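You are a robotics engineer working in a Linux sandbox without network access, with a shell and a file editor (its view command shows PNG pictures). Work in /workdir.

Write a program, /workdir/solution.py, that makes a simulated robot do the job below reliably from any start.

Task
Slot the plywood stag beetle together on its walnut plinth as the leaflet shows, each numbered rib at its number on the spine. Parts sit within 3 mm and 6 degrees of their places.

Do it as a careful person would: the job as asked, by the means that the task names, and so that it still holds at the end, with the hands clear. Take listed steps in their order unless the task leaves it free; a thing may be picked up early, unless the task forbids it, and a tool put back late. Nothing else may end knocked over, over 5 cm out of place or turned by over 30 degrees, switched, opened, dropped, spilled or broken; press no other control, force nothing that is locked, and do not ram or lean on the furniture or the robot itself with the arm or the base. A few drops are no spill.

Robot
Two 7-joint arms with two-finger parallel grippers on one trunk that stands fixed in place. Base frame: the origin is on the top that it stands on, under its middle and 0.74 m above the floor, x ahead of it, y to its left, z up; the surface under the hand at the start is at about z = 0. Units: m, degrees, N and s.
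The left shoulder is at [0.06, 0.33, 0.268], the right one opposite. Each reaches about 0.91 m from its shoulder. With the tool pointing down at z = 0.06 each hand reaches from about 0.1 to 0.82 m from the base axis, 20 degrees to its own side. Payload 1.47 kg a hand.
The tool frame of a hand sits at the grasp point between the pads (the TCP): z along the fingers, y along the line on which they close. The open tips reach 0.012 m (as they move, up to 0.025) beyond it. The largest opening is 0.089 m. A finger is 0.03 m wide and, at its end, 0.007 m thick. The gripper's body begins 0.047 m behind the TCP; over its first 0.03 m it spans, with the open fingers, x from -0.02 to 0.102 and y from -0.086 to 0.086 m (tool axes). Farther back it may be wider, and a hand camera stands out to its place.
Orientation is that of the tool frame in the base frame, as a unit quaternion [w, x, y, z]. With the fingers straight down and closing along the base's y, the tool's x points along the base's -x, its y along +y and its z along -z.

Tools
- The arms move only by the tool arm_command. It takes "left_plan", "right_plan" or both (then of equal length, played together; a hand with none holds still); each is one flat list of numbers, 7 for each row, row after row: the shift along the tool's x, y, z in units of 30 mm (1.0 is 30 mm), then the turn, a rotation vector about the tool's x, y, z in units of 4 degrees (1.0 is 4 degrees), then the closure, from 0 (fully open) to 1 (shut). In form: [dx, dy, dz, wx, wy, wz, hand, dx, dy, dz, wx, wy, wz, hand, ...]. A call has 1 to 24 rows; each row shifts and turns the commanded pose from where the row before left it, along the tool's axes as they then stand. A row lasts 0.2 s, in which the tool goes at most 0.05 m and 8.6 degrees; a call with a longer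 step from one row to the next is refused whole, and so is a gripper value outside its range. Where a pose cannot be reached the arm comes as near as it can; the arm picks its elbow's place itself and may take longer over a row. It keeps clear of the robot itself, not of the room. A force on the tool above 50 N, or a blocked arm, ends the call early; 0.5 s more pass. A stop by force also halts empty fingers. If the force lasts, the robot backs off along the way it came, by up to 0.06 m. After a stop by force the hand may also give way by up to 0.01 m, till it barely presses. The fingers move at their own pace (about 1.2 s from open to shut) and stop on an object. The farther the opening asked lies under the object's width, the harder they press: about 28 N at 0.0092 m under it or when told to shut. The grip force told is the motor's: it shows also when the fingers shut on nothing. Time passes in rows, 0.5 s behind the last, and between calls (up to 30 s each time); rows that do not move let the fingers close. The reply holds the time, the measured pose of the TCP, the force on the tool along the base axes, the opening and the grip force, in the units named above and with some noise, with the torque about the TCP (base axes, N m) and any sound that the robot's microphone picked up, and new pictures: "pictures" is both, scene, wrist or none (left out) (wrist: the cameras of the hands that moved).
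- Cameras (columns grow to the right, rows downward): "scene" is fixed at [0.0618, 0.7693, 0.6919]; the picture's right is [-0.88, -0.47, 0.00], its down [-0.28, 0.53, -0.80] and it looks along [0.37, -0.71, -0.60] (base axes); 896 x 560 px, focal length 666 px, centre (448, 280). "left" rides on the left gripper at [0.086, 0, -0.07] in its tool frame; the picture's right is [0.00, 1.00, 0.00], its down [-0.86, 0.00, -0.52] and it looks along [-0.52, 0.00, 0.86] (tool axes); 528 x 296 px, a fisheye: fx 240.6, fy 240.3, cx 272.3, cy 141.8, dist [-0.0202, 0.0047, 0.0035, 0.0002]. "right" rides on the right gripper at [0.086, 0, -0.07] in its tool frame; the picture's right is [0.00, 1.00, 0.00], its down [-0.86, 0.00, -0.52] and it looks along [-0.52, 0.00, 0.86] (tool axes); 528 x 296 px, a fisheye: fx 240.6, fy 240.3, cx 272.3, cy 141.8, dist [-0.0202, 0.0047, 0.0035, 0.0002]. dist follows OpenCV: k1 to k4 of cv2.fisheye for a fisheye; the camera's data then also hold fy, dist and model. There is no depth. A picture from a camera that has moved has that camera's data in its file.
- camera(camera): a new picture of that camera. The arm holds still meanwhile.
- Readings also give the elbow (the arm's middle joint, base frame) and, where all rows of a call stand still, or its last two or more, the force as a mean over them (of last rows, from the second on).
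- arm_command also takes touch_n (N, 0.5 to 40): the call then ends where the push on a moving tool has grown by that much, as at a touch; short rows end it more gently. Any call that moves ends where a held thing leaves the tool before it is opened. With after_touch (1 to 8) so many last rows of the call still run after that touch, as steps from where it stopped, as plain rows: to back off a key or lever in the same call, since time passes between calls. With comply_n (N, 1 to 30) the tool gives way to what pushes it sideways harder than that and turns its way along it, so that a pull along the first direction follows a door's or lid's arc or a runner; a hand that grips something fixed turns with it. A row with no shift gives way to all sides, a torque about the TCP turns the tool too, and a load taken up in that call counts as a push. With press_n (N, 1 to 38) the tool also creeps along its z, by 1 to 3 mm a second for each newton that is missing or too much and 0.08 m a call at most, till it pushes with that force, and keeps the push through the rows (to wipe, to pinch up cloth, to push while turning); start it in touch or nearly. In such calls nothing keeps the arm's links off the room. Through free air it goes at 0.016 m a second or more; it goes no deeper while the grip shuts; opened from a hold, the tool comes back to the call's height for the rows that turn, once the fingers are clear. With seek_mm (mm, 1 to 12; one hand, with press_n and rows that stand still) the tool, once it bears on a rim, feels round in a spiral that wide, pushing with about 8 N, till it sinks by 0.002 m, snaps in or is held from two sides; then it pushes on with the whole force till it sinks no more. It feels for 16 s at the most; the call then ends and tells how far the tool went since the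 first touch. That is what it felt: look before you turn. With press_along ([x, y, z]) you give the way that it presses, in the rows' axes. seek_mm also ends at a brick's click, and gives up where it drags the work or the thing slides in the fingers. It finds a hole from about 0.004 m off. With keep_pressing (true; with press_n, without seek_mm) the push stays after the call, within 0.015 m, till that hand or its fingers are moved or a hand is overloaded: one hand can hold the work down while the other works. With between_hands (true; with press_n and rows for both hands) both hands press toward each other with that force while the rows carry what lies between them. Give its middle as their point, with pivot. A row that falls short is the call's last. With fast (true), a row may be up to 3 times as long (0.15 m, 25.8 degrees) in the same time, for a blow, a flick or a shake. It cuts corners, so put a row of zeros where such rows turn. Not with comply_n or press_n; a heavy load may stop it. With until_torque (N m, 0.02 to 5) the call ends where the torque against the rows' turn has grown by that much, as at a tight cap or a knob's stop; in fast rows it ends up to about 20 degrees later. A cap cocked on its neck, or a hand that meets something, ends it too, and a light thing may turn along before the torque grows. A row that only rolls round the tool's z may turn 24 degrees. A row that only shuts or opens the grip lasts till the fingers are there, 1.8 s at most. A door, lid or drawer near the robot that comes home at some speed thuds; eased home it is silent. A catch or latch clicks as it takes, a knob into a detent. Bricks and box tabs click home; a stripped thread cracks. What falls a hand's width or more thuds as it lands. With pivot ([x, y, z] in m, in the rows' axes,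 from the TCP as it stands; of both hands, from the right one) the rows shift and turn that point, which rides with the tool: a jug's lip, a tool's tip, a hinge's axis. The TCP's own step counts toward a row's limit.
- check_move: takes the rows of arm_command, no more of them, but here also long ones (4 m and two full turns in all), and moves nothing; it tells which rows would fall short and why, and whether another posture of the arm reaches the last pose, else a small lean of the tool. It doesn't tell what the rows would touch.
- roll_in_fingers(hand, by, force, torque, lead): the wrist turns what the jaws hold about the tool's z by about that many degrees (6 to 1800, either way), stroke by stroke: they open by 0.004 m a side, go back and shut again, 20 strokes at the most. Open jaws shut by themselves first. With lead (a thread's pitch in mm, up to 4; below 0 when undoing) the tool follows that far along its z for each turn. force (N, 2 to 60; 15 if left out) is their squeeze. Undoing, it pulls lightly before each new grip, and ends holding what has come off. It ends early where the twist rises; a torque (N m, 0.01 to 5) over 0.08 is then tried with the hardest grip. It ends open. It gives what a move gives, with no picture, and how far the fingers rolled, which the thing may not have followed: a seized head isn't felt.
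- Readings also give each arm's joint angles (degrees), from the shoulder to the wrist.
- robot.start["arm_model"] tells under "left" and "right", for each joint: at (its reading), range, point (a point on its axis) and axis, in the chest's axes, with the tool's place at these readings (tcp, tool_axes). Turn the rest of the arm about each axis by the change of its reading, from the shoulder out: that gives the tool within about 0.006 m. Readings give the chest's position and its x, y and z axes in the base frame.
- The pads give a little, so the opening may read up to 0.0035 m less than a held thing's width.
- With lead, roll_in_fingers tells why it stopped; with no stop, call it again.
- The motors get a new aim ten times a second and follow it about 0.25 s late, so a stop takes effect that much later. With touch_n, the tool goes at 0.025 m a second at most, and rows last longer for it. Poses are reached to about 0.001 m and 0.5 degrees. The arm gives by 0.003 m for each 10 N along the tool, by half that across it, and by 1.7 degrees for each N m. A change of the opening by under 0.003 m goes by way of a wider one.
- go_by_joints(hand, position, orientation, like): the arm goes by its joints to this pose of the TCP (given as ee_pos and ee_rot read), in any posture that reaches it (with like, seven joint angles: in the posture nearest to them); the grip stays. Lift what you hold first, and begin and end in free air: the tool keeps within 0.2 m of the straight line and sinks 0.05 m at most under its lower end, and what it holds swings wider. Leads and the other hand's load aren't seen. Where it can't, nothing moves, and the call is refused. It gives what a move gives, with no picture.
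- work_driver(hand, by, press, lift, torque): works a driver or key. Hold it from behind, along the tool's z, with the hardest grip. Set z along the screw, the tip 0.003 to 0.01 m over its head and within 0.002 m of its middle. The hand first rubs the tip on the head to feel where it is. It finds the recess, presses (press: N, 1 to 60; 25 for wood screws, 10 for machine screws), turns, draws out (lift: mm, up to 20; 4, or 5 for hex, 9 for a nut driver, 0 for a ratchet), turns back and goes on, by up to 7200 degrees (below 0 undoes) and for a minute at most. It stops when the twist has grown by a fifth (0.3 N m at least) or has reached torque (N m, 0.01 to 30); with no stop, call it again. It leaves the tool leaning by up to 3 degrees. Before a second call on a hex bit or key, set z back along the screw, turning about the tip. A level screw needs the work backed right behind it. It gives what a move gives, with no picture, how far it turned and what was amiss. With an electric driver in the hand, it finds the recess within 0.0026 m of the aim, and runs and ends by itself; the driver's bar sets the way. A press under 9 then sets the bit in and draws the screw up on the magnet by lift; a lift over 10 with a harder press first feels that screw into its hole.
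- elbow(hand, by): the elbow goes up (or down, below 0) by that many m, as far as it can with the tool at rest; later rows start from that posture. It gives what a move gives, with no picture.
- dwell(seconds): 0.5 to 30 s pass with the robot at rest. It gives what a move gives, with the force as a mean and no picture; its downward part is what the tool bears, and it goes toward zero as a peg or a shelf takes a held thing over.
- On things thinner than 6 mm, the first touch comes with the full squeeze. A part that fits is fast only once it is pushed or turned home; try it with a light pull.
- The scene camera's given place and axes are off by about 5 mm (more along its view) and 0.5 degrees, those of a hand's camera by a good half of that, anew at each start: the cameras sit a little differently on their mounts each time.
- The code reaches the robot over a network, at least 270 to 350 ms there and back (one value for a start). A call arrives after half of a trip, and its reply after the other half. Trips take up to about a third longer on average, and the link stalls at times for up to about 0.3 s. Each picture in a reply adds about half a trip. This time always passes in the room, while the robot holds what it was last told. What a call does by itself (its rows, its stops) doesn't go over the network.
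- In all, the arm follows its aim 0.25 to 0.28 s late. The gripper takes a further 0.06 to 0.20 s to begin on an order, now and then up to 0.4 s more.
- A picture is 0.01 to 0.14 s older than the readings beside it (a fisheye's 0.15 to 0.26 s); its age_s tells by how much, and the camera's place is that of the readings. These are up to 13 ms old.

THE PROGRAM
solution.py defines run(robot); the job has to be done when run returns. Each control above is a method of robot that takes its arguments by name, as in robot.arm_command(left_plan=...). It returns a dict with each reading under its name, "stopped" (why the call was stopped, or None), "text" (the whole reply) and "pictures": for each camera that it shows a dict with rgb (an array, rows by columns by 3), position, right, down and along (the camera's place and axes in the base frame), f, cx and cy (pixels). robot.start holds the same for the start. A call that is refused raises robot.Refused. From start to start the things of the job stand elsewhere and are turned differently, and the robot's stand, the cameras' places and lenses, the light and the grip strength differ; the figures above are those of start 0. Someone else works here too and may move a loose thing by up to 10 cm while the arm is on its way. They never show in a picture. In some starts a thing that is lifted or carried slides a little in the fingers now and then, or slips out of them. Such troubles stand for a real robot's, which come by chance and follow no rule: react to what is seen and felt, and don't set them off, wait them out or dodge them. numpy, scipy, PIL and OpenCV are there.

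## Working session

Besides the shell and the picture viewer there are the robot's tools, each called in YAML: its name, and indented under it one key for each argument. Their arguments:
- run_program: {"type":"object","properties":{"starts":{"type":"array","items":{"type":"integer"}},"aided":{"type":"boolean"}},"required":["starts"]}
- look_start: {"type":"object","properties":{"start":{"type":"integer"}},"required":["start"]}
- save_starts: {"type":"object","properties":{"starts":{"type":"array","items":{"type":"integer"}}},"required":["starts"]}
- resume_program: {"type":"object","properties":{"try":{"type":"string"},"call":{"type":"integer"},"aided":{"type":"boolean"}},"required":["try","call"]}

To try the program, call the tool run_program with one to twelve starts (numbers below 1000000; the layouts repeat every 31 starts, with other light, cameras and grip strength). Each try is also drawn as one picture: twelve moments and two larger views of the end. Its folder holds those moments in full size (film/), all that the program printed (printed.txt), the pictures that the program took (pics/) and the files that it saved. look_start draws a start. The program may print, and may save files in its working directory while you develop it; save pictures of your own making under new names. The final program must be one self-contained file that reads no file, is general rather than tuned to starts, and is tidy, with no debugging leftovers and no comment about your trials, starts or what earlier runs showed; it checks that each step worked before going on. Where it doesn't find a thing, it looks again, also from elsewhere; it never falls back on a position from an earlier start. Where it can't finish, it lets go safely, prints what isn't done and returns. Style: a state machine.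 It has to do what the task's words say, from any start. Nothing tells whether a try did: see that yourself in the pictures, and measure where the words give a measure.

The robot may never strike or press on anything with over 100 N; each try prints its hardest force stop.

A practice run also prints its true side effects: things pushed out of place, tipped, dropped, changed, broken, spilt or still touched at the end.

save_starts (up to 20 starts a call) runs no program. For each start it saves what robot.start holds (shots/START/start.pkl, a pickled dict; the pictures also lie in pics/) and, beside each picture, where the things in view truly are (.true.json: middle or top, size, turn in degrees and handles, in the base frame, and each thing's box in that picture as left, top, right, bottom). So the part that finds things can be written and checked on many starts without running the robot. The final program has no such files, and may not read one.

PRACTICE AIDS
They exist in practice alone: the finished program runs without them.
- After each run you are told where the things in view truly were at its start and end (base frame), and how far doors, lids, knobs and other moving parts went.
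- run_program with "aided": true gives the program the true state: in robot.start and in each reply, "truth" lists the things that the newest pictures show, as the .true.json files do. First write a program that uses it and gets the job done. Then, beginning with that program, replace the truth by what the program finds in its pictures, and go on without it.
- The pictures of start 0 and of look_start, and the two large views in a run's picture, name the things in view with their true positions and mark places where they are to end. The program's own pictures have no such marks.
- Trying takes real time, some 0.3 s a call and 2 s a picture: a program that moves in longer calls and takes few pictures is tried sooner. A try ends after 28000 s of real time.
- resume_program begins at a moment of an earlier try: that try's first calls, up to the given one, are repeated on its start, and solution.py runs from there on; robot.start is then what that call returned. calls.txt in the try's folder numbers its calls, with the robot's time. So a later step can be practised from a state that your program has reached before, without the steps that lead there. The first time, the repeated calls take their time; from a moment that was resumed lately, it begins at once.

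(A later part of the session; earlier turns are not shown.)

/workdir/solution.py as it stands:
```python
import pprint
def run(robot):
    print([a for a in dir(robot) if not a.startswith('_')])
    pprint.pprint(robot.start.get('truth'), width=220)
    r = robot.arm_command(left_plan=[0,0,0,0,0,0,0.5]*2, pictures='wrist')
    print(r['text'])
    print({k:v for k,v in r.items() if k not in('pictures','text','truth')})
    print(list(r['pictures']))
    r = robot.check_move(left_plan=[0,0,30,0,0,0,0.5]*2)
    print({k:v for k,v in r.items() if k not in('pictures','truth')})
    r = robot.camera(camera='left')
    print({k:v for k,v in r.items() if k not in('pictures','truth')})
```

View /workdir/runs/004_start0/film.png

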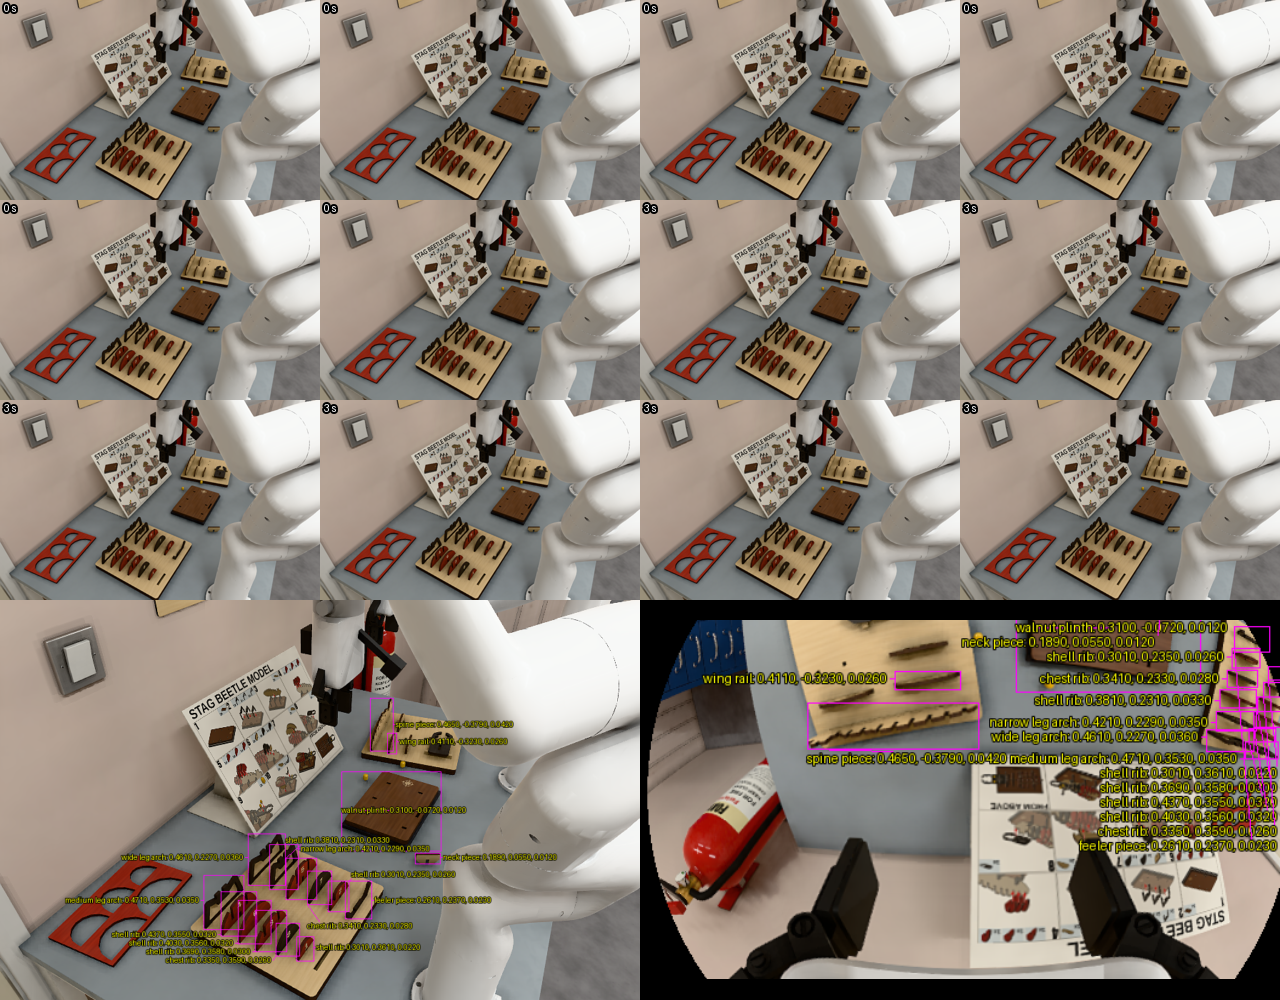

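```bash
mkdir -p /workdir/dev && cd /workdir && cat > dev/xbase.py <<'E'
import math, time, pickle
import numpy as np, cv2
from scipy.spatial.transform import Rotation as Rot

def quat_R(q): return Rot.from_quat([q[1],q[2],q[3],q[0]]).as_matrix()
def R_quat(R):
    q=Rot.from_matrix(R).as_quat(); return [float(q[3]),float(q[0]),float(q[1]),float(q[2])]
def Rz(d): return Rot.from_euler('z',d,degrees=True).as_matrix()
def Ry(d): return Rot.from_euler('y',d,degrees=True).as_matrix()
def Rx(d): return Rot.from_euler('x',d,degrees=True).as_matrix()
DOWN=np.diag([-1.,1,-1])
def tool_R(yaw,pitch=0): return Rz(yaw)@Ry(pitch)@DOWN   # pitch>0: camera looks more steeply down
CAM_T=np.array([0.086,0,-0.07])
CAM_R=np.array([[0,1,0],[-0.8563,0,-0.5165],[-0.5165,0,0.8563]]).T
def wrap(a): return (a+180)%360-180

class X:
    def __init__(s,robot):
        s.robot=robot; s.r=robot.start; s.g={h:float(np.clip(1-s.r[h+'_grip_width']/0.0889,0,1)) for h in('left','right')}; s.shots=[]
        for h in s.g:
            if s.r[h+'_gripper_force']>3: s.g[h]=1.0
    def pose(s,h): return np.array(s.r[h+'_ee_pos']),quat_R(s.r[h+'_ee_rot'])
    def cmd(s,h,rows,**k):
        s.r=s.robot.arm_command(**{h+'_plan':[float(v) for r in rows for v in r]},**k)
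        if s.r['stopped']: print('STOPPED',s.r['stopped'])
        return s.r
    def move(s,h,p,R=None,g=None,step=0.04,astep=8,hold=1,**k):
        p0,R0=s.pose(h); p=np.array(p,float)
        if R is None: R=R0
        if g is not None: s.g[h]=g
        rv=Rot.from_matrix(R0.T@R).as_rotvec()
        n=max(1,math.ceil(np.linalg.norm(p-p0)/step),math.ceil(np.degrees(np.linalg.norm(rv))/astep))
        rows=[];Rc=R0
        for i in range(n):
            rows.append([*(Rc.T@(p-p0)/n/0.03),*(np.degrees(rv)/n/4),s.g[h]]); Rc=Rc@Rot.from_rotvec(rv/n).as_matrix()
        rows+=[[0]*6+[s.g[h]]]*hold
        for i in range(0,len(rows),24):
            r=s.cmd(h,rows[i:i+24],**k)
            if r['stopped']: break
        p1,R1=s.pose(h)
        e=np.linalg.norm(p1-p); a=np.degrees(Rot.from_matrix(R1.T@R).magnitude())
        if e>0.002 or a>1: print('miss',h,np.round(p1-p,4),round(a,2),s.r[h+'_joint angles'])
        return r
    def grip(s,h,g):
        s.g[h]=g; return s.cmd(h,[[0]*6+[g]])
    def shot(s,h,tag=''):
        r=s.robot.camera(camera=h); p=dict(r['pictures'][h]); p['tag']=tag; p['hand']=h
        p['read']={k:v for k,v in s.r.items() if k not in('pictures','text','truth')}; p['truth']=r.get('truth')
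        s.shots.append(p); return p
    def look(s,h,target,dist,yaw,pitch,tag=''):
        R=tool_R(yaw,pitch); c=np.array(target)-dist*(R@CAM_R)[:,2]
        s.move(h,c-R@CAM_T,R,hold=2); return s.shot(h,tag)
    def save(s): pickle.dump(s.shots,open('shots.pkl','wb'))

def project(p,P):
    P=np.asarray(P,float)-p['position']; R=np.array([p['right'],p['down'],p['along']])
    c=P@R.T
    if 'dist' not in p: return np.stack([p['f']*c[...,0]/c[...,2]+p['cx'],p['f']*c[...,1]/c[...,2]+p['cy']],-1)
    r=np.hypot(c[...,0],c[...,1])+1e-12; t=np.arctan2(r,c[...,2]); k=p['dist']; t2=t*t
    d=t*(1+t2*(k[0]+t2*(k[1]+t2*(k[2]+t2*k[3]))))/r
    return np.stack([p['f']*c[...,0]*d+p['cx'],p['fy']*c[...,1]*d+p['cy']],-1)
def ray(p,uv):
    uv=np.asarray(uv,float); R=np.array([p['right'],p['down'],p['along']])
    x=(uv[...,0]-p['cx'])/p['f']; y=(uv[...,1]-p['cy'])/p.get('fy',p['f'])
    if 'dist' not in p:
        d=np.stack([x,y,np.ones_like(x)],-1); d/=np.linalg.norm(d,axis=-1,keepdims=True); return d@R
    td=np.hypot(x,y)+1e-12; t=td.copy(); k=p['dist']
    for _ in range(8):
        t2=t*t; t=td/(1+t2*(k[0]+t2*(k[1]+t2*(k[2]+t2*k[3]))))
    return np.stack([x/td*np.sin(t),y/td*np.sin(t),np.cos(t)],-1)@R
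def on_z(p,uv,z):
    d=ray(p,uv); o=np.array(p['position']); return o+d*((z-o[2])/d[...,2])[...,None]
E
python3 -c "
import sys;sys.path.insert(0,'dev')
from xbase import *
d=pickle.load(open('shots/0/start.pkl','rb'));p=d['pictures']['scene']
a=on_z(p,[[357,332],[482,209],[263,294]],0.0);print(a)
for uv,y in (([255,155],a[0,1]),([413,64],a[1,1])):
    r=ray(p,uv);print(p['position']+r*(y-p['position'][1])/r[1])
print(on_z(p,[[28,486],[300,260],[490,122]],0))
"
```

```text
[[ 0.55732294  0.1370523   0.        ]
 [ 0.54592107 -0.29560077  0.        ]
 [ 0.75256017  0.13019898  0.        ]]
[0.70344693 0.1370523  0.27122908]
[ 0.69777707 -0.29560077  0.27114694]
[[ 0.75333573  0.56416966  0.        ]
 [ 0.75974497  0.02083563  0.        ]
 [ 0.71399899 -0.69562262  0.        ]]
```

```bash
cd /workdir && cat > dev/e1.py <<'E'
def run(robot):
    x=X(robot); t0=time.time()
    x.move('right',[0.35,-0.5,0.33])
    def panel(c,r):
        v=(0.012+(2.5-r)*0.083)/0.31
        return [0.552+0.15*v,0.137-0.012-(c+0.5)*0.102,0.271*v]
    for c,rs in((0,(0,1,2)),(1,(2,1,0))):
        for r in rs: x.look('left',panel(c,r),0.15,0,-31,f'leaf{r}{c}')
    x.move('left',[0.35,0.0,0.3],tool_R(0))
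    x.look('left',[0.31,-0.072,0.024],0.2,0,31,'plinth')
    x.move('left',[0.35,0.2,0.3],tool_R(0))
    x.look('left',[0.37,0.295,0.02],0.3,0,31,'rackL')
    x.move('left',[0.35,0.3,0.3],tool_R(0))
    x.move('right',[0.4,-0.2,0.33])
    for c,rs in((2,(0,1,2)),(3,(2,1,0))):
        for r in rs: x.look('right',panel(c,r),0.15,0,-31,f'leaf{r}{c}')
    x.move('right',[0.35,-0.38,0.3],tool_R(0))
    x.look('right',[0.36,-0.39,0.02],0.3,0,31,'rackR')
    x.save(); print(time.time()-t0)
E
cat dev/xbase.py dev/e1.py > solution.py
```

```text
(no output)
```

run_program:
  starts: [0]
  aided: true

```text
start 0: the program ran to its end; ended at 54 s after 36 calls; force stops 0; side effects: none; picture: runs/005_start0/film.png
truly, at the start (base frame, m): walnut plinth middle [0.31, -0.072, 0.012], turned -91.0 degrees; wide leg arch middle [0.461, 0.227, 0.036], turned -93.0 degrees; medium leg arch middle [0.471, 0.353, 0.035], turned -93.0 degrees; narrow leg arch middle [0.421, 0.229, 0.035], turned -93.0 degrees; shell rib middle [0.301, 0.361, 0.022], turned -93.0 degrees; shell rib middle [0.301, 0.235, 0.026], turned -93.0 degrees; shell rib middle [0.369, 0.358, 0.03], turned -93.0 degrees; shell rib middle [0.437, 0.355, 0.032], turned -93.0 degrees; shell rib middle [0.381, 0.231, 0.033], turned -93.0 degrees; shell rib middle [0.403, 0.356, 0.032], turned -93.0 degrees; chest rib middle [0.341, 0.233, 0.028], turned -93.0 degrees; chest rib middle [0.335, 0.359, 0.026], turned -93.0 degrees; neck piece middle [0.189, 0.055, 0.012], turned 28.0 degrees; feeler piece middle [0.261, 0.237, 0.023], turned -93.0 degrees; spine piece middle [0.465, -0.379, 0.042], turned -81.0 degrees; wing rail middle [0.411, -0.323, 0.026], turned -81.0 degrees
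truly, at the end (base frame, m): walnut plinth middle [0.31, -0.072, 0.012], turned -91.0 degrees; wide leg arch middle [0.461, 0.227, 0.036], turned -93.0 degrees; medium leg arch middle [0.471, 0.353, 0.035], turned -93.0 degrees; narrow leg arch middle [0.421, 0.229, 0.035], turned -93.0 degrees; shell rib middle [0.301, 0.361, 0.022], turned -93.0 degrees; shell rib middle [0.301, 0.235, 0.026], turned -93.0 degrees; shell rib middle [0.369, 0.358, 0.03], turned -93.0 degrees; shell rib middle [0.437, 0.355, 0.032], turned -93.0 degrees; shell rib middle [0.381, 0.231, 0.033], turned -93.0 degrees; shell rib middle [0.403, 0.356, 0.032], turned -93.0 degrees; chest rib middle [0.341, 0.233, 0.028], turned -93.0 degrees; chest rib middle [0.335, 0.359, 0.026], turned -93.0 degrees; neck piece middle [0.189, 0.055, 0.012], turned 28.0 degrees; feeler piece middle [0.261, 0.237, 0.023], turned -93.0 degrees; spine piece middle [0.465, -0.379, 0.042], turned -81.0 degrees; wing rail middle [0.411, -0.323, 0.026], turned -81.0 degrees
miss right [ 0.0035 -0.0023  0.0015] 0.11 [59.8, -64.9, -48.4, 120.8, -45.2, 107.3, -162.5]
miss left [-0.0012  0.0007  0.0016] 0.22 [50.0, 13.8, -25.0, 108.9, -15.0, 31.5, -141.8]
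miss left [ 0.0014 -0.002  -0.0006] 0.53 [62.8, 19.8, -35.8, 129.7, -32.6, 8.1, -117.6]
miss left [ 0.0014  0.0002 -0.0022] 0.15 [59.3, 24.5, -24.7, 106.8, -19.9, 27.4, -125.2]
miss left [ 0.0018 -0.0005 -0.0019] 0.35 [52.8, 25.0, -20.5, 93.1, -14.2, 38.8, -135.0]
miss left [-0.0057  0.      0.0027] 0.16 [62.1, -8.8, -11.9, 113.9, -1.8, 74.5, -129.1]
miss left [ 0.0016  0.     -0.0018] 0.28 [56.0, 29.7, -13.9, 96.4, 27.4, 80.7, -148.6]
miss left [ 0.0012  0.0026 -0.0003] 0.38 [49.9, -34.5, -20.0, 134.2, -11.6, 78.6, -144.4]
miss left [0.0011 0.0001 0.002 ] 0.23 [109.3, -49.7, -83.5, 111.2, -30.2, 105.2, -138.9]
miss left [-0.0019  0.0009 -0.0013] 0.0 [78.1, -62.9, -42.9, 134.7, -37.7, 98.2, -131.2]
miss right [-0.0007  0.0026 -0.001 ] 0.11 [84.2, -36.5, -45.8, 120.9, -25.4, 86.8, -133.9]
miss right [-0.0029 -0.0006 -0.002 ] 0.19 [143.7, -17.7, -119.8, 123.9, -59.6, 29.0, -112.3]
miss right [ 0.0001 -0.002  -0.0006] 0.22 [151.2, -20.7, -128.9, 130.0, -79.2, 24.5, -92.7]
miss right [-0.002  -0.0029 -0.0022] 0.5 [50.4, -54.2, -39.5, 135.8, -31.3, 90.7, -156.2]
36.271024227142334
```

```bash
cd /workdir; ls runs/005_start0; cat > dev/show.py <<'E'
import sys,pickle,numpy as np,cv2
sys.path.insert(0,'/workdir/dev')
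from xbase import *
from PIL import Image
def load(run): 
    import glob
    return pickle.load(open(glob.glob(f'/workdir/runs/{run}*/shots.pkl')[0],'rb'))
def sheet(ims,cols,name,scale=1,labels=None):
    ims=[cv2.resize(np.ascontiguousarray(i),None,fx=scale,fy=scale,interpolation=cv2.INTER_CUBIC if scale>=1 else cv2.INTER_AREA) for i in ims]
    h=max(i.shape[0] for i in ims);w=max(i.shape[1] for i in ims)
    rows=-(-len(ims)//cols);o=np.zeros((h*rows,w*cols,3),np.uint8)
    for k,i in enumerate(ims):
        if i.ndim==2: i=np.dstack([i]*3)
        if labels: cv2.putText(i,str(labels[k]),(4,14),0,0.5,(0,255,255),1)
        o[k//cols*h:k//cols*h+i.shape[0],k%cols*w:k%cols*w+i.shape[1]]=i
    Image.fromarray(o).save('/workdir/pics/'+name+'.png')
E
python3 -c "
import sys;sys.path.insert(0,'dev')
from show import *
S={p['tag']:p for p in load('005')}
sheet([S[f'leaf{r}{c}']['rgb'][::-1,::-1][40:270,130:380] for r in range(3) for c in range(4)][:6],3,'leafA',2.5)
sheet([S[f'leaf{r}{c}']['rgb'][::-1,::-1][40:270,130:380] for r in range(3) for c in range(4)][6:],3,'leafB',2.5)
sheet([S[k]['rgb'] for k in ('plinth','rackL','rackR')],2,'tops',1.7)
"
```

```text
calls.txt
film
film.png
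pics
printed.txt
shots.pkl
solution.py
```

View /workdir/pics/leafA.png

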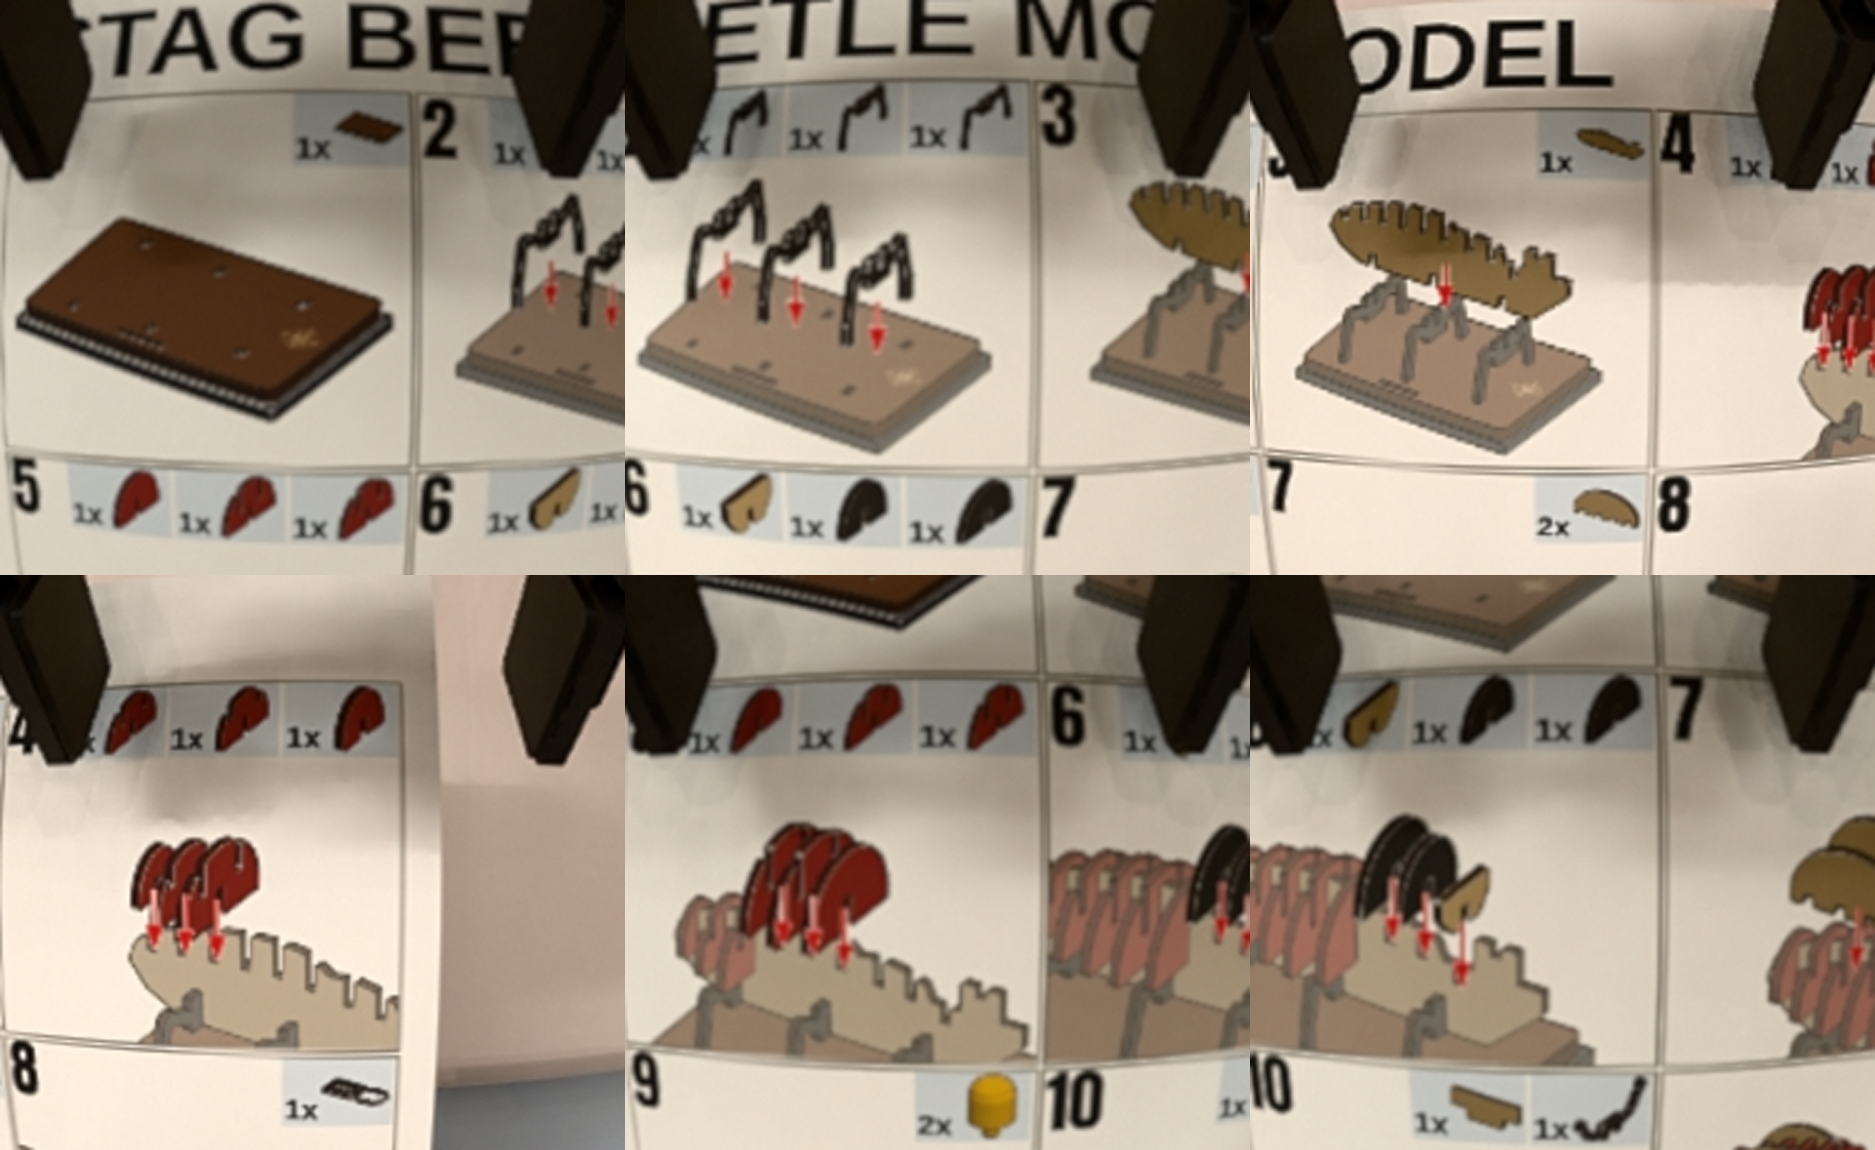

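View /workdir/pics/leafB.png

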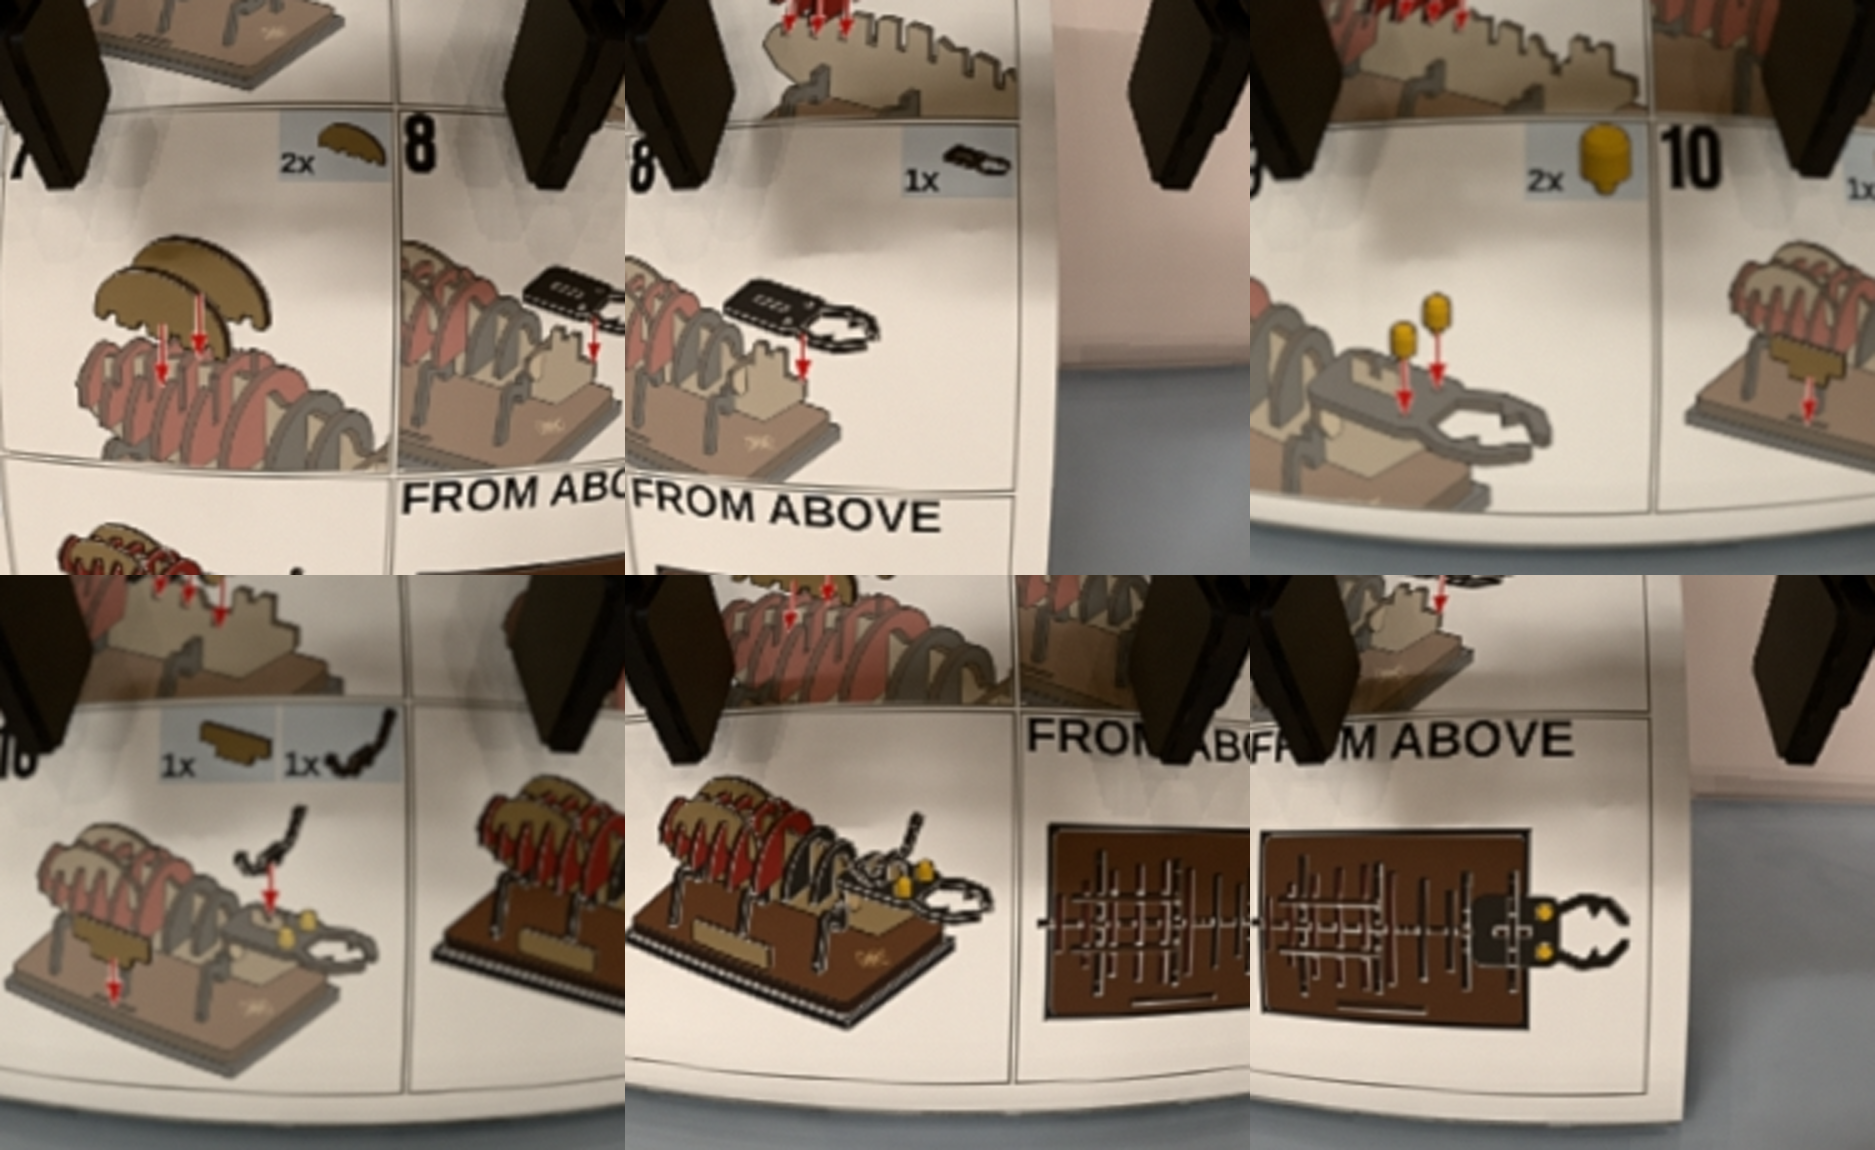

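View /workdir/pics/tops.png

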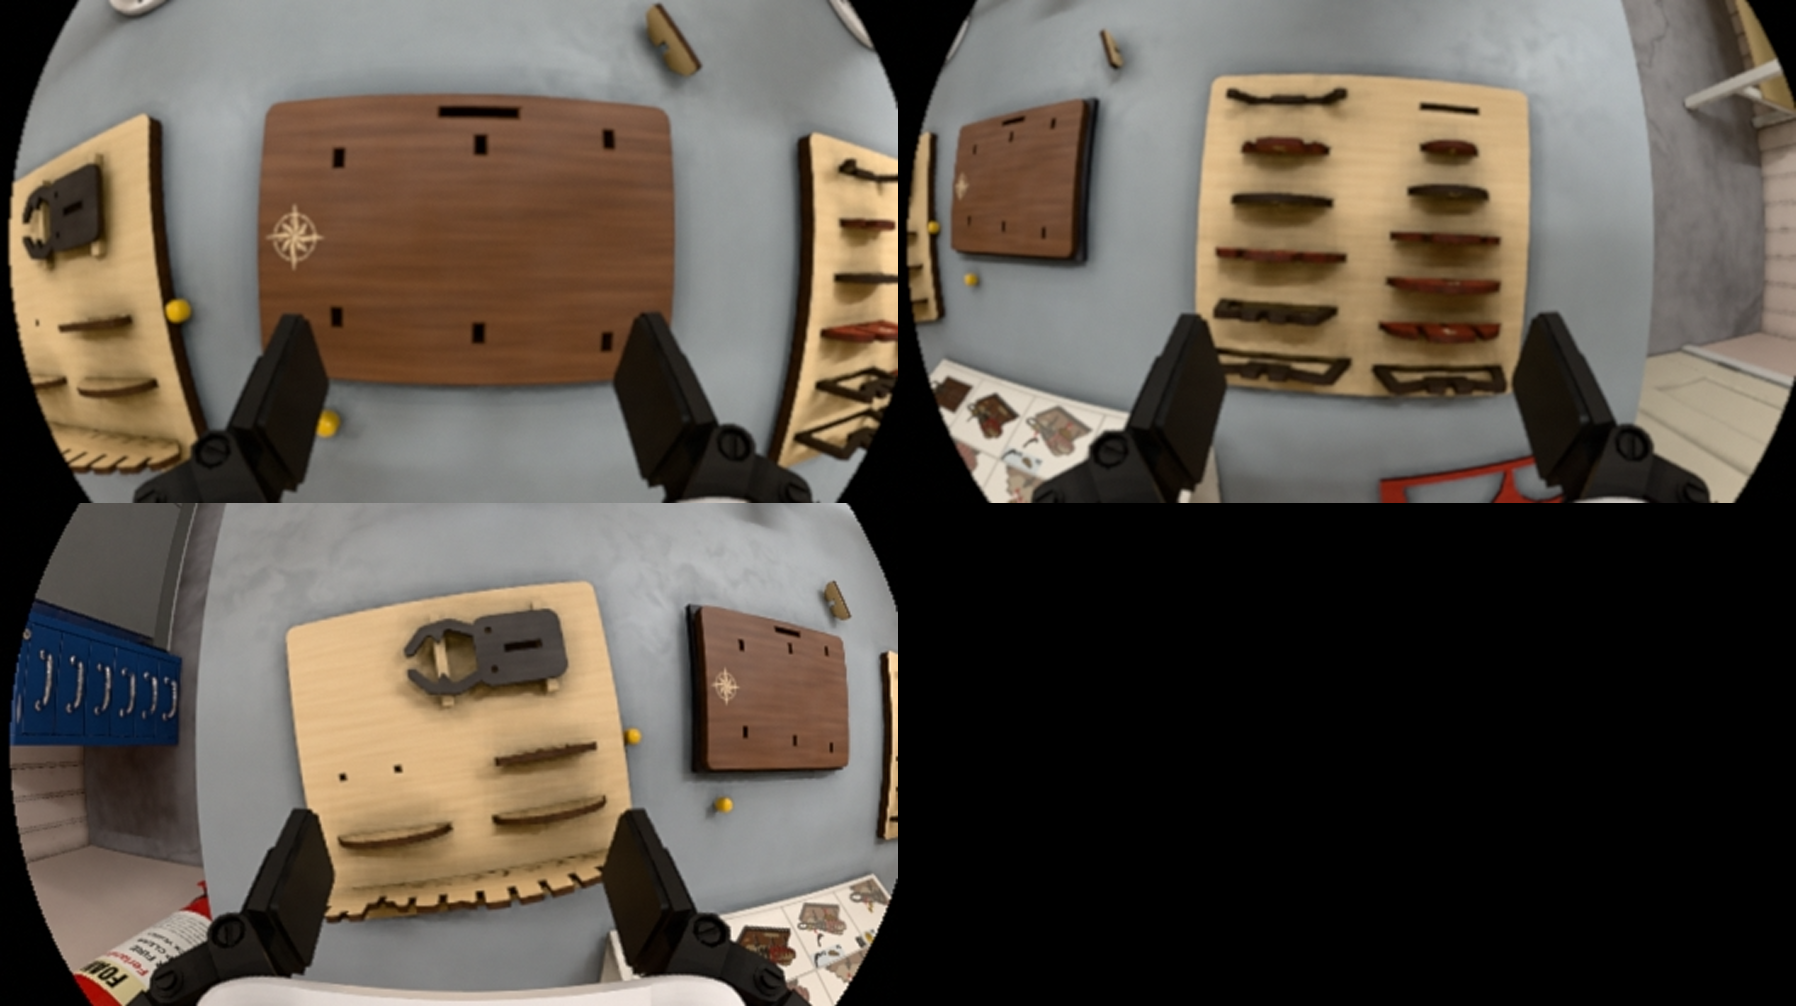

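```bash
cd /workdir && python3 - <<'E'
import re
s=open('dev/xbase.py').read()
s=s.replace("; s.shots=[]\n","; s.shots=[]; s.aim={h:s.pose(h) for h in('left','right')}\n")
s=s.replace("        if s.r['stopped']: print('STOPPED',s.r['stopped'])\n","""        p,R=s.aim[h]
        for r in rows: p=p+R@np.array(r[:3])*0.03; R=R@Rot.from_rotvec(np.radians(4)*np.array(r[3:6])).as_matrix()
        s.aim[h]=(p,R)
        if s.r['stopped']: print('STOPPED',s.r['stopped']); s.aim[h]=s.pose(h)
""")
s=s.replace("p0,R0=s.pose(h); p=np.array(p,float)","p0,R0=s.aim[h]; p=np.array(p,float)")
s=s.replace("    def grip(s","""    def err(s,h):
        p,R=s.aim[h];p1,R1=s.pose(h); return np.round((p1-p)*1000,1),np.round(np.degrees(Rot.from_matrix(R1@R.T).as_rotvec()),2)
    def grip(s""")
open('dev/xbase.py','w').write(s)
E
cat > dev/e2.py <<'E'
def run(robot):
    x=X(robot); t0=time.time()
    def settle(h,n=2):
        print(' t',x.r['time'],*x.err(h),x.r[h+'_joint angles'])
        for i in range(n):
            x.r=robot.dwell(seconds=0.5); print('    ',x.r['time'],*x.err(h),x.r[h+'_mean force'])
    x.move('right',[0.35,-0.45,0.33],hold=0); settle('right',4)
    for i in range(3):
        p=robot.camera(camera='right')['pictures']['right']; print(p['position'],p['right'],p['along'])
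    P=[0.31,-0.072,0.024]
    for h,yaws in(('left',(0,70,140,210,280)),('right',(0,-70,-140,-210,-280))):
        x.look(h,P,0.22,0,31,'c'); settle(h,1)
        for k,y in enumerate(yaws):
            x.look(h,P,0.2+0.04*(k%2),y,0,'c'); settle(h,1)
            if k in(1,3): x.look(h,P,0.2,y,25,'c'); settle(h,1)
        x.move(h,[0.31,-0.072,0.15],tool_R(yaws[2]));x.shot(h,'c')
        x.move(h,[0.31,-0.072,0.15],tool_R(0));x.shot(h,'c')
        for dy in(-0.1,0.1):
            x.move(h,[0.31,-0.072+dy,0.12]);x.shot(h,'c')
        x.move(h,[0.31,-0.072,0.1]);x.shot(h,'c'); settle(h,1)
        print('small steps')
        for d in ([.3,0,0],[.3,0,0],[.3,0,0],[-.3,0,0],[-.3,0,0],[-.3,0,0],[0,.3,0],[0,.3,0],[0,.3,0],[0,-.3,0],[0,-.3,0],[0,-.3,0],[0,0,-10],[0,0,-10],[0,0,20]):
            x.move(h,x.aim[h][0]+np.array(d)/1000,hold=0); print(d,*x.err(h))
        x.move(h,[0.35,0.3 if h=='left' else -0.4,0.3],tool_R(0))
    x.save(); print(time.time()-t0)
E
cat dev/xbase.py dev/e2.py > solution.py
```

```text
(no output)
```

run_program:
  starts: [0]

```text
start 0: the program ran to its end; ended at 156 s after 110 calls; force stops 0; side effects: none; picture: runs/006_start0/film.png
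truly, at the start (base frame, m): walnut plinth middle [0.31, -0.072, 0.012], turned -91.0 degrees; wide leg arch middle [0.461, 0.227, 0.036], turned -93.0 degrees; medium leg arch middle [0.471, 0.353, 0.035], turned -93.0 degrees; narrow leg arch middle [0.421, 0.229, 0.035], turned -93.0 degrees; shell rib middle [0.301, 0.361, 0.022], turned -93.0 degrees; shell rib middle [0.301, 0.235, 0.026], turned -93.0 degrees; shell rib middle [0.369, 0.358, 0.03], turned -93.0 degrees; shell rib middle [0.437, 0.355, 0.032], turned -93.0 degrees; shell rib middle [0.381, 0.231, 0.033], turned -93.0 degrees; shell rib middle [0.403, 0.356, 0.032], turned -93.0 degrees; chest rib middle [0.341, 0.233, 0.028], turned -93.0 degrees; chest rib middle [0.335, 0.359, 0.026], turned -93.0 degrees; neck piece middle [0.189, 0.055, 0.012], turned 28.0 degrees; feeler piece middle [0.261, 0.237, 0.023], turned -93.0 degrees; spine piece middle [0.465, -0.379, 0.042], turned -81.0 degrees; wing rail middle [0.411, -0.323, 0.026], turned -81.0 degrees
truly, at the end (base frame, m): walnut plinth middle [0.31, -0.072, 0.012], turned -91.0 degrees; wide leg arch middle [0.461, 0.227, 0.036], turned -93.0 degrees; medium leg arch middle [0.471, 0.353, 0.035], turned -93.0 degrees; narrow leg arch middle [0.421, 0.229, 0.035], turned -93.0 degrees; shell rib middle [0.301, 0.361, 0.022], turned -93.0 degrees; shell rib middle [0.301, 0.235, 0.026], turned -93.0 degrees; shell rib middle [0.369, 0.358, 0.03], turned -93.0 degrees; shell rib middle [0.437, 0.355, 0.032], turned -93.0 degrees; shell rib middle [0.381, 0.231, 0.033], turned -93.0 degrees; shell rib middle [0.403, 0.356, 0.032], turned -93.0 degrees; chest rib middle [0.341, 0.233, 0.028], turned -93.0 degrees; chest rib middle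 [0.335, 0.359, 0.026], turned -93.0 degrees; neck piece middle [0.189, 0.055, 0.012], turned 28.0 degrees; feeler piece middle [0.261, 0.237, 0.023], turned -93.0 degrees; spine piece middle [0.465, -0.379, 0.042], turned -81.0 degrees; wing rail middle [0.411, -0.323, 0.026], turned -81.0 degrees
5, 136.3, -24.1, 86.7, -147.7]
miss right [-0.0009  0.0002  0.0025] 0.27 [144.9, -32.6, -104.6, 118.9, -10.6, 76.5, -131.0]
 t 85.4 [-0.9  0.2  2.5] [ 0.06 -0.15  0.22] [144.9, -32.6, -104.6, 118.9, -10.6, 76.5, -131.0]
     87.2 [-0.9  0.1  2.4] [ 0.17 -0.15  0.19] [0.0, 0.04, -0.22]
 t 89.3 [-1.9  0.4  0.2] [ 0.23  0.   -0.11] [103.5, -25.2, -55.7, 149.5, -27.8, 48.7, -110.3]
     91.1 [-1.8  0.4  0.2] [ 0.23  0.   -0.11] [-0.14, -0.1, -0.01]
 t 94.1 [0.5 0.4 0.3] [-0.04 -0.25 -0.05] [94.4, -16.7, -42.2, 141.7, -14.5, 51.6, -47.3]
     95.9 [0.5 0.3 0.2] [-0.04 -0.25 -0.05] [0.14, -0.14, -0.1]
 t 97.9 [-0.2  1.1  0.5] [-0.12  0.01  0.19] [90.7, -33.0, -64.0, 156.4, -8.3, 35.3, -73.8]
     99.8 [-0.2  1.1  0.5] [-0.02 -0.04  0.11] [0.08, 0.02, 0.15]
 t 103.0 [-0.1 -0.1  0. ] [ 0.04 -0.11 -0.12] [73.2, -9.9, -27.6, 144.9, -6.7, 44.0, 10.8]
     104.8 [ 0. -0.  0.] [ 0.04 -0.11 -0.01] [-0.08, 0.14, 0.09]
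 t 108.0 [-0.1  0.5  0.3] [ 0.08 -0.14 -0.16] [62.6, -15.0, -21.9, 143.4, -7.2, 50.6, 76.1]
     109.9 [-0.2  0.4  0.3] [ 0.08 -0.14 -0.16] [-0.04, -0.01, 0.15]
 t 111.9 [ 1.1 -0.5  0.5] [-0.09  0.15  0.04] [62.7, -11.0, -0.4, 149.2, -34.2, 48.5, 116.8]
     113.7 [ 1.2 -0.6  0.5] [-0.07  0.14 -0.07] [0.21, -0.23, 0.01]
 t 117.0 [ 0.6 -0.1  0.5] [ 0.16 -0.01  0.02] [56.2, -15.3, -12.2, 150.9, -4.4, 44.0, 147.6]
     118.8 [ 0.5 -0.1  0.4] [ 0.16 -0.01  0.02] [0.02, -0.07, 0.15]
miss right [0.0022 0.0015 0.0022] 0.32 [85.2, -39.9, -54.6, 157.2, -39.1, 55.5, -117.2]
miss right [ 0.0019 -0.001  -0.0026] 0.11 [124.5, 9.0, -70.3, 132.9, 12.2, 44.7, -134.3]
 t 135.3 [ 0.9 -1.3  0.4] [ 0.23  0.   -0.11] [110.0, -19.8, -65.8, 148.8, -26.9, 42.7, -114.0]
     137.1 [ 1.1 -1.1  0.5] [ 0.11  0.11 -0.23] [0.04, -0.18, -0.49]
small steps
[0.3, 0, 0] [ 0.6 -1.2 -0.6] [ 0.11  0.11 -0.23]
[0.3, 0, 0] [ 0.  -0.7 -0.6] [ 0.11  0.11 -0.23]
[0.3, 0, 0] [ 0.8  0.6 -0.7] [ 0.11  0.11 -0.23]
[-0.3, 0, 0] [ 0.9  0.5 -0.8] [ 0.11  0.11 -0.23]
[-0.3, 0, 0] [-0.2  0.6 -0.7] [ 0.11  0.11 -0.23]
[-0.3, 0, 0] [ 0.1  0.7 -0.6] [ 0.11  0.11 -0.23]
[0, 0.3, 0] [0.1 0.6 0.3] [ 0.11  0.   -0.11]
[0, 0.3, 0] [0.1 0.3 0.3] [ 0.11  0.11 -0.23]
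[0, 0.3, 0] [ 0.1 -0.   0.3] [ 0.11  0.11 -0.23]
[0, -0.3, 0] [-0.3  0.8 -0.8] [ 0.11  0.11 -0.23]
[0, -0.3, 0] [0.2 0.4 0.3] [ 0.11  0.   -0.11]
[0, -0.3, 0] [0.2 0.6 0.3] [ 0.11  0.11 -0.23]
[0, 0, -10] [-0.2 -0.1  0.1] [-0.    0.11 -0.23]
[0, 0, -10] [ 0.7 -0.3 -0. ] [ 0.11  0.11 -0.11]
[0, 0, 20] [-0.8 -0.8  0.4] [ 0.23  0.   -0.11]
84.85597491264343
```

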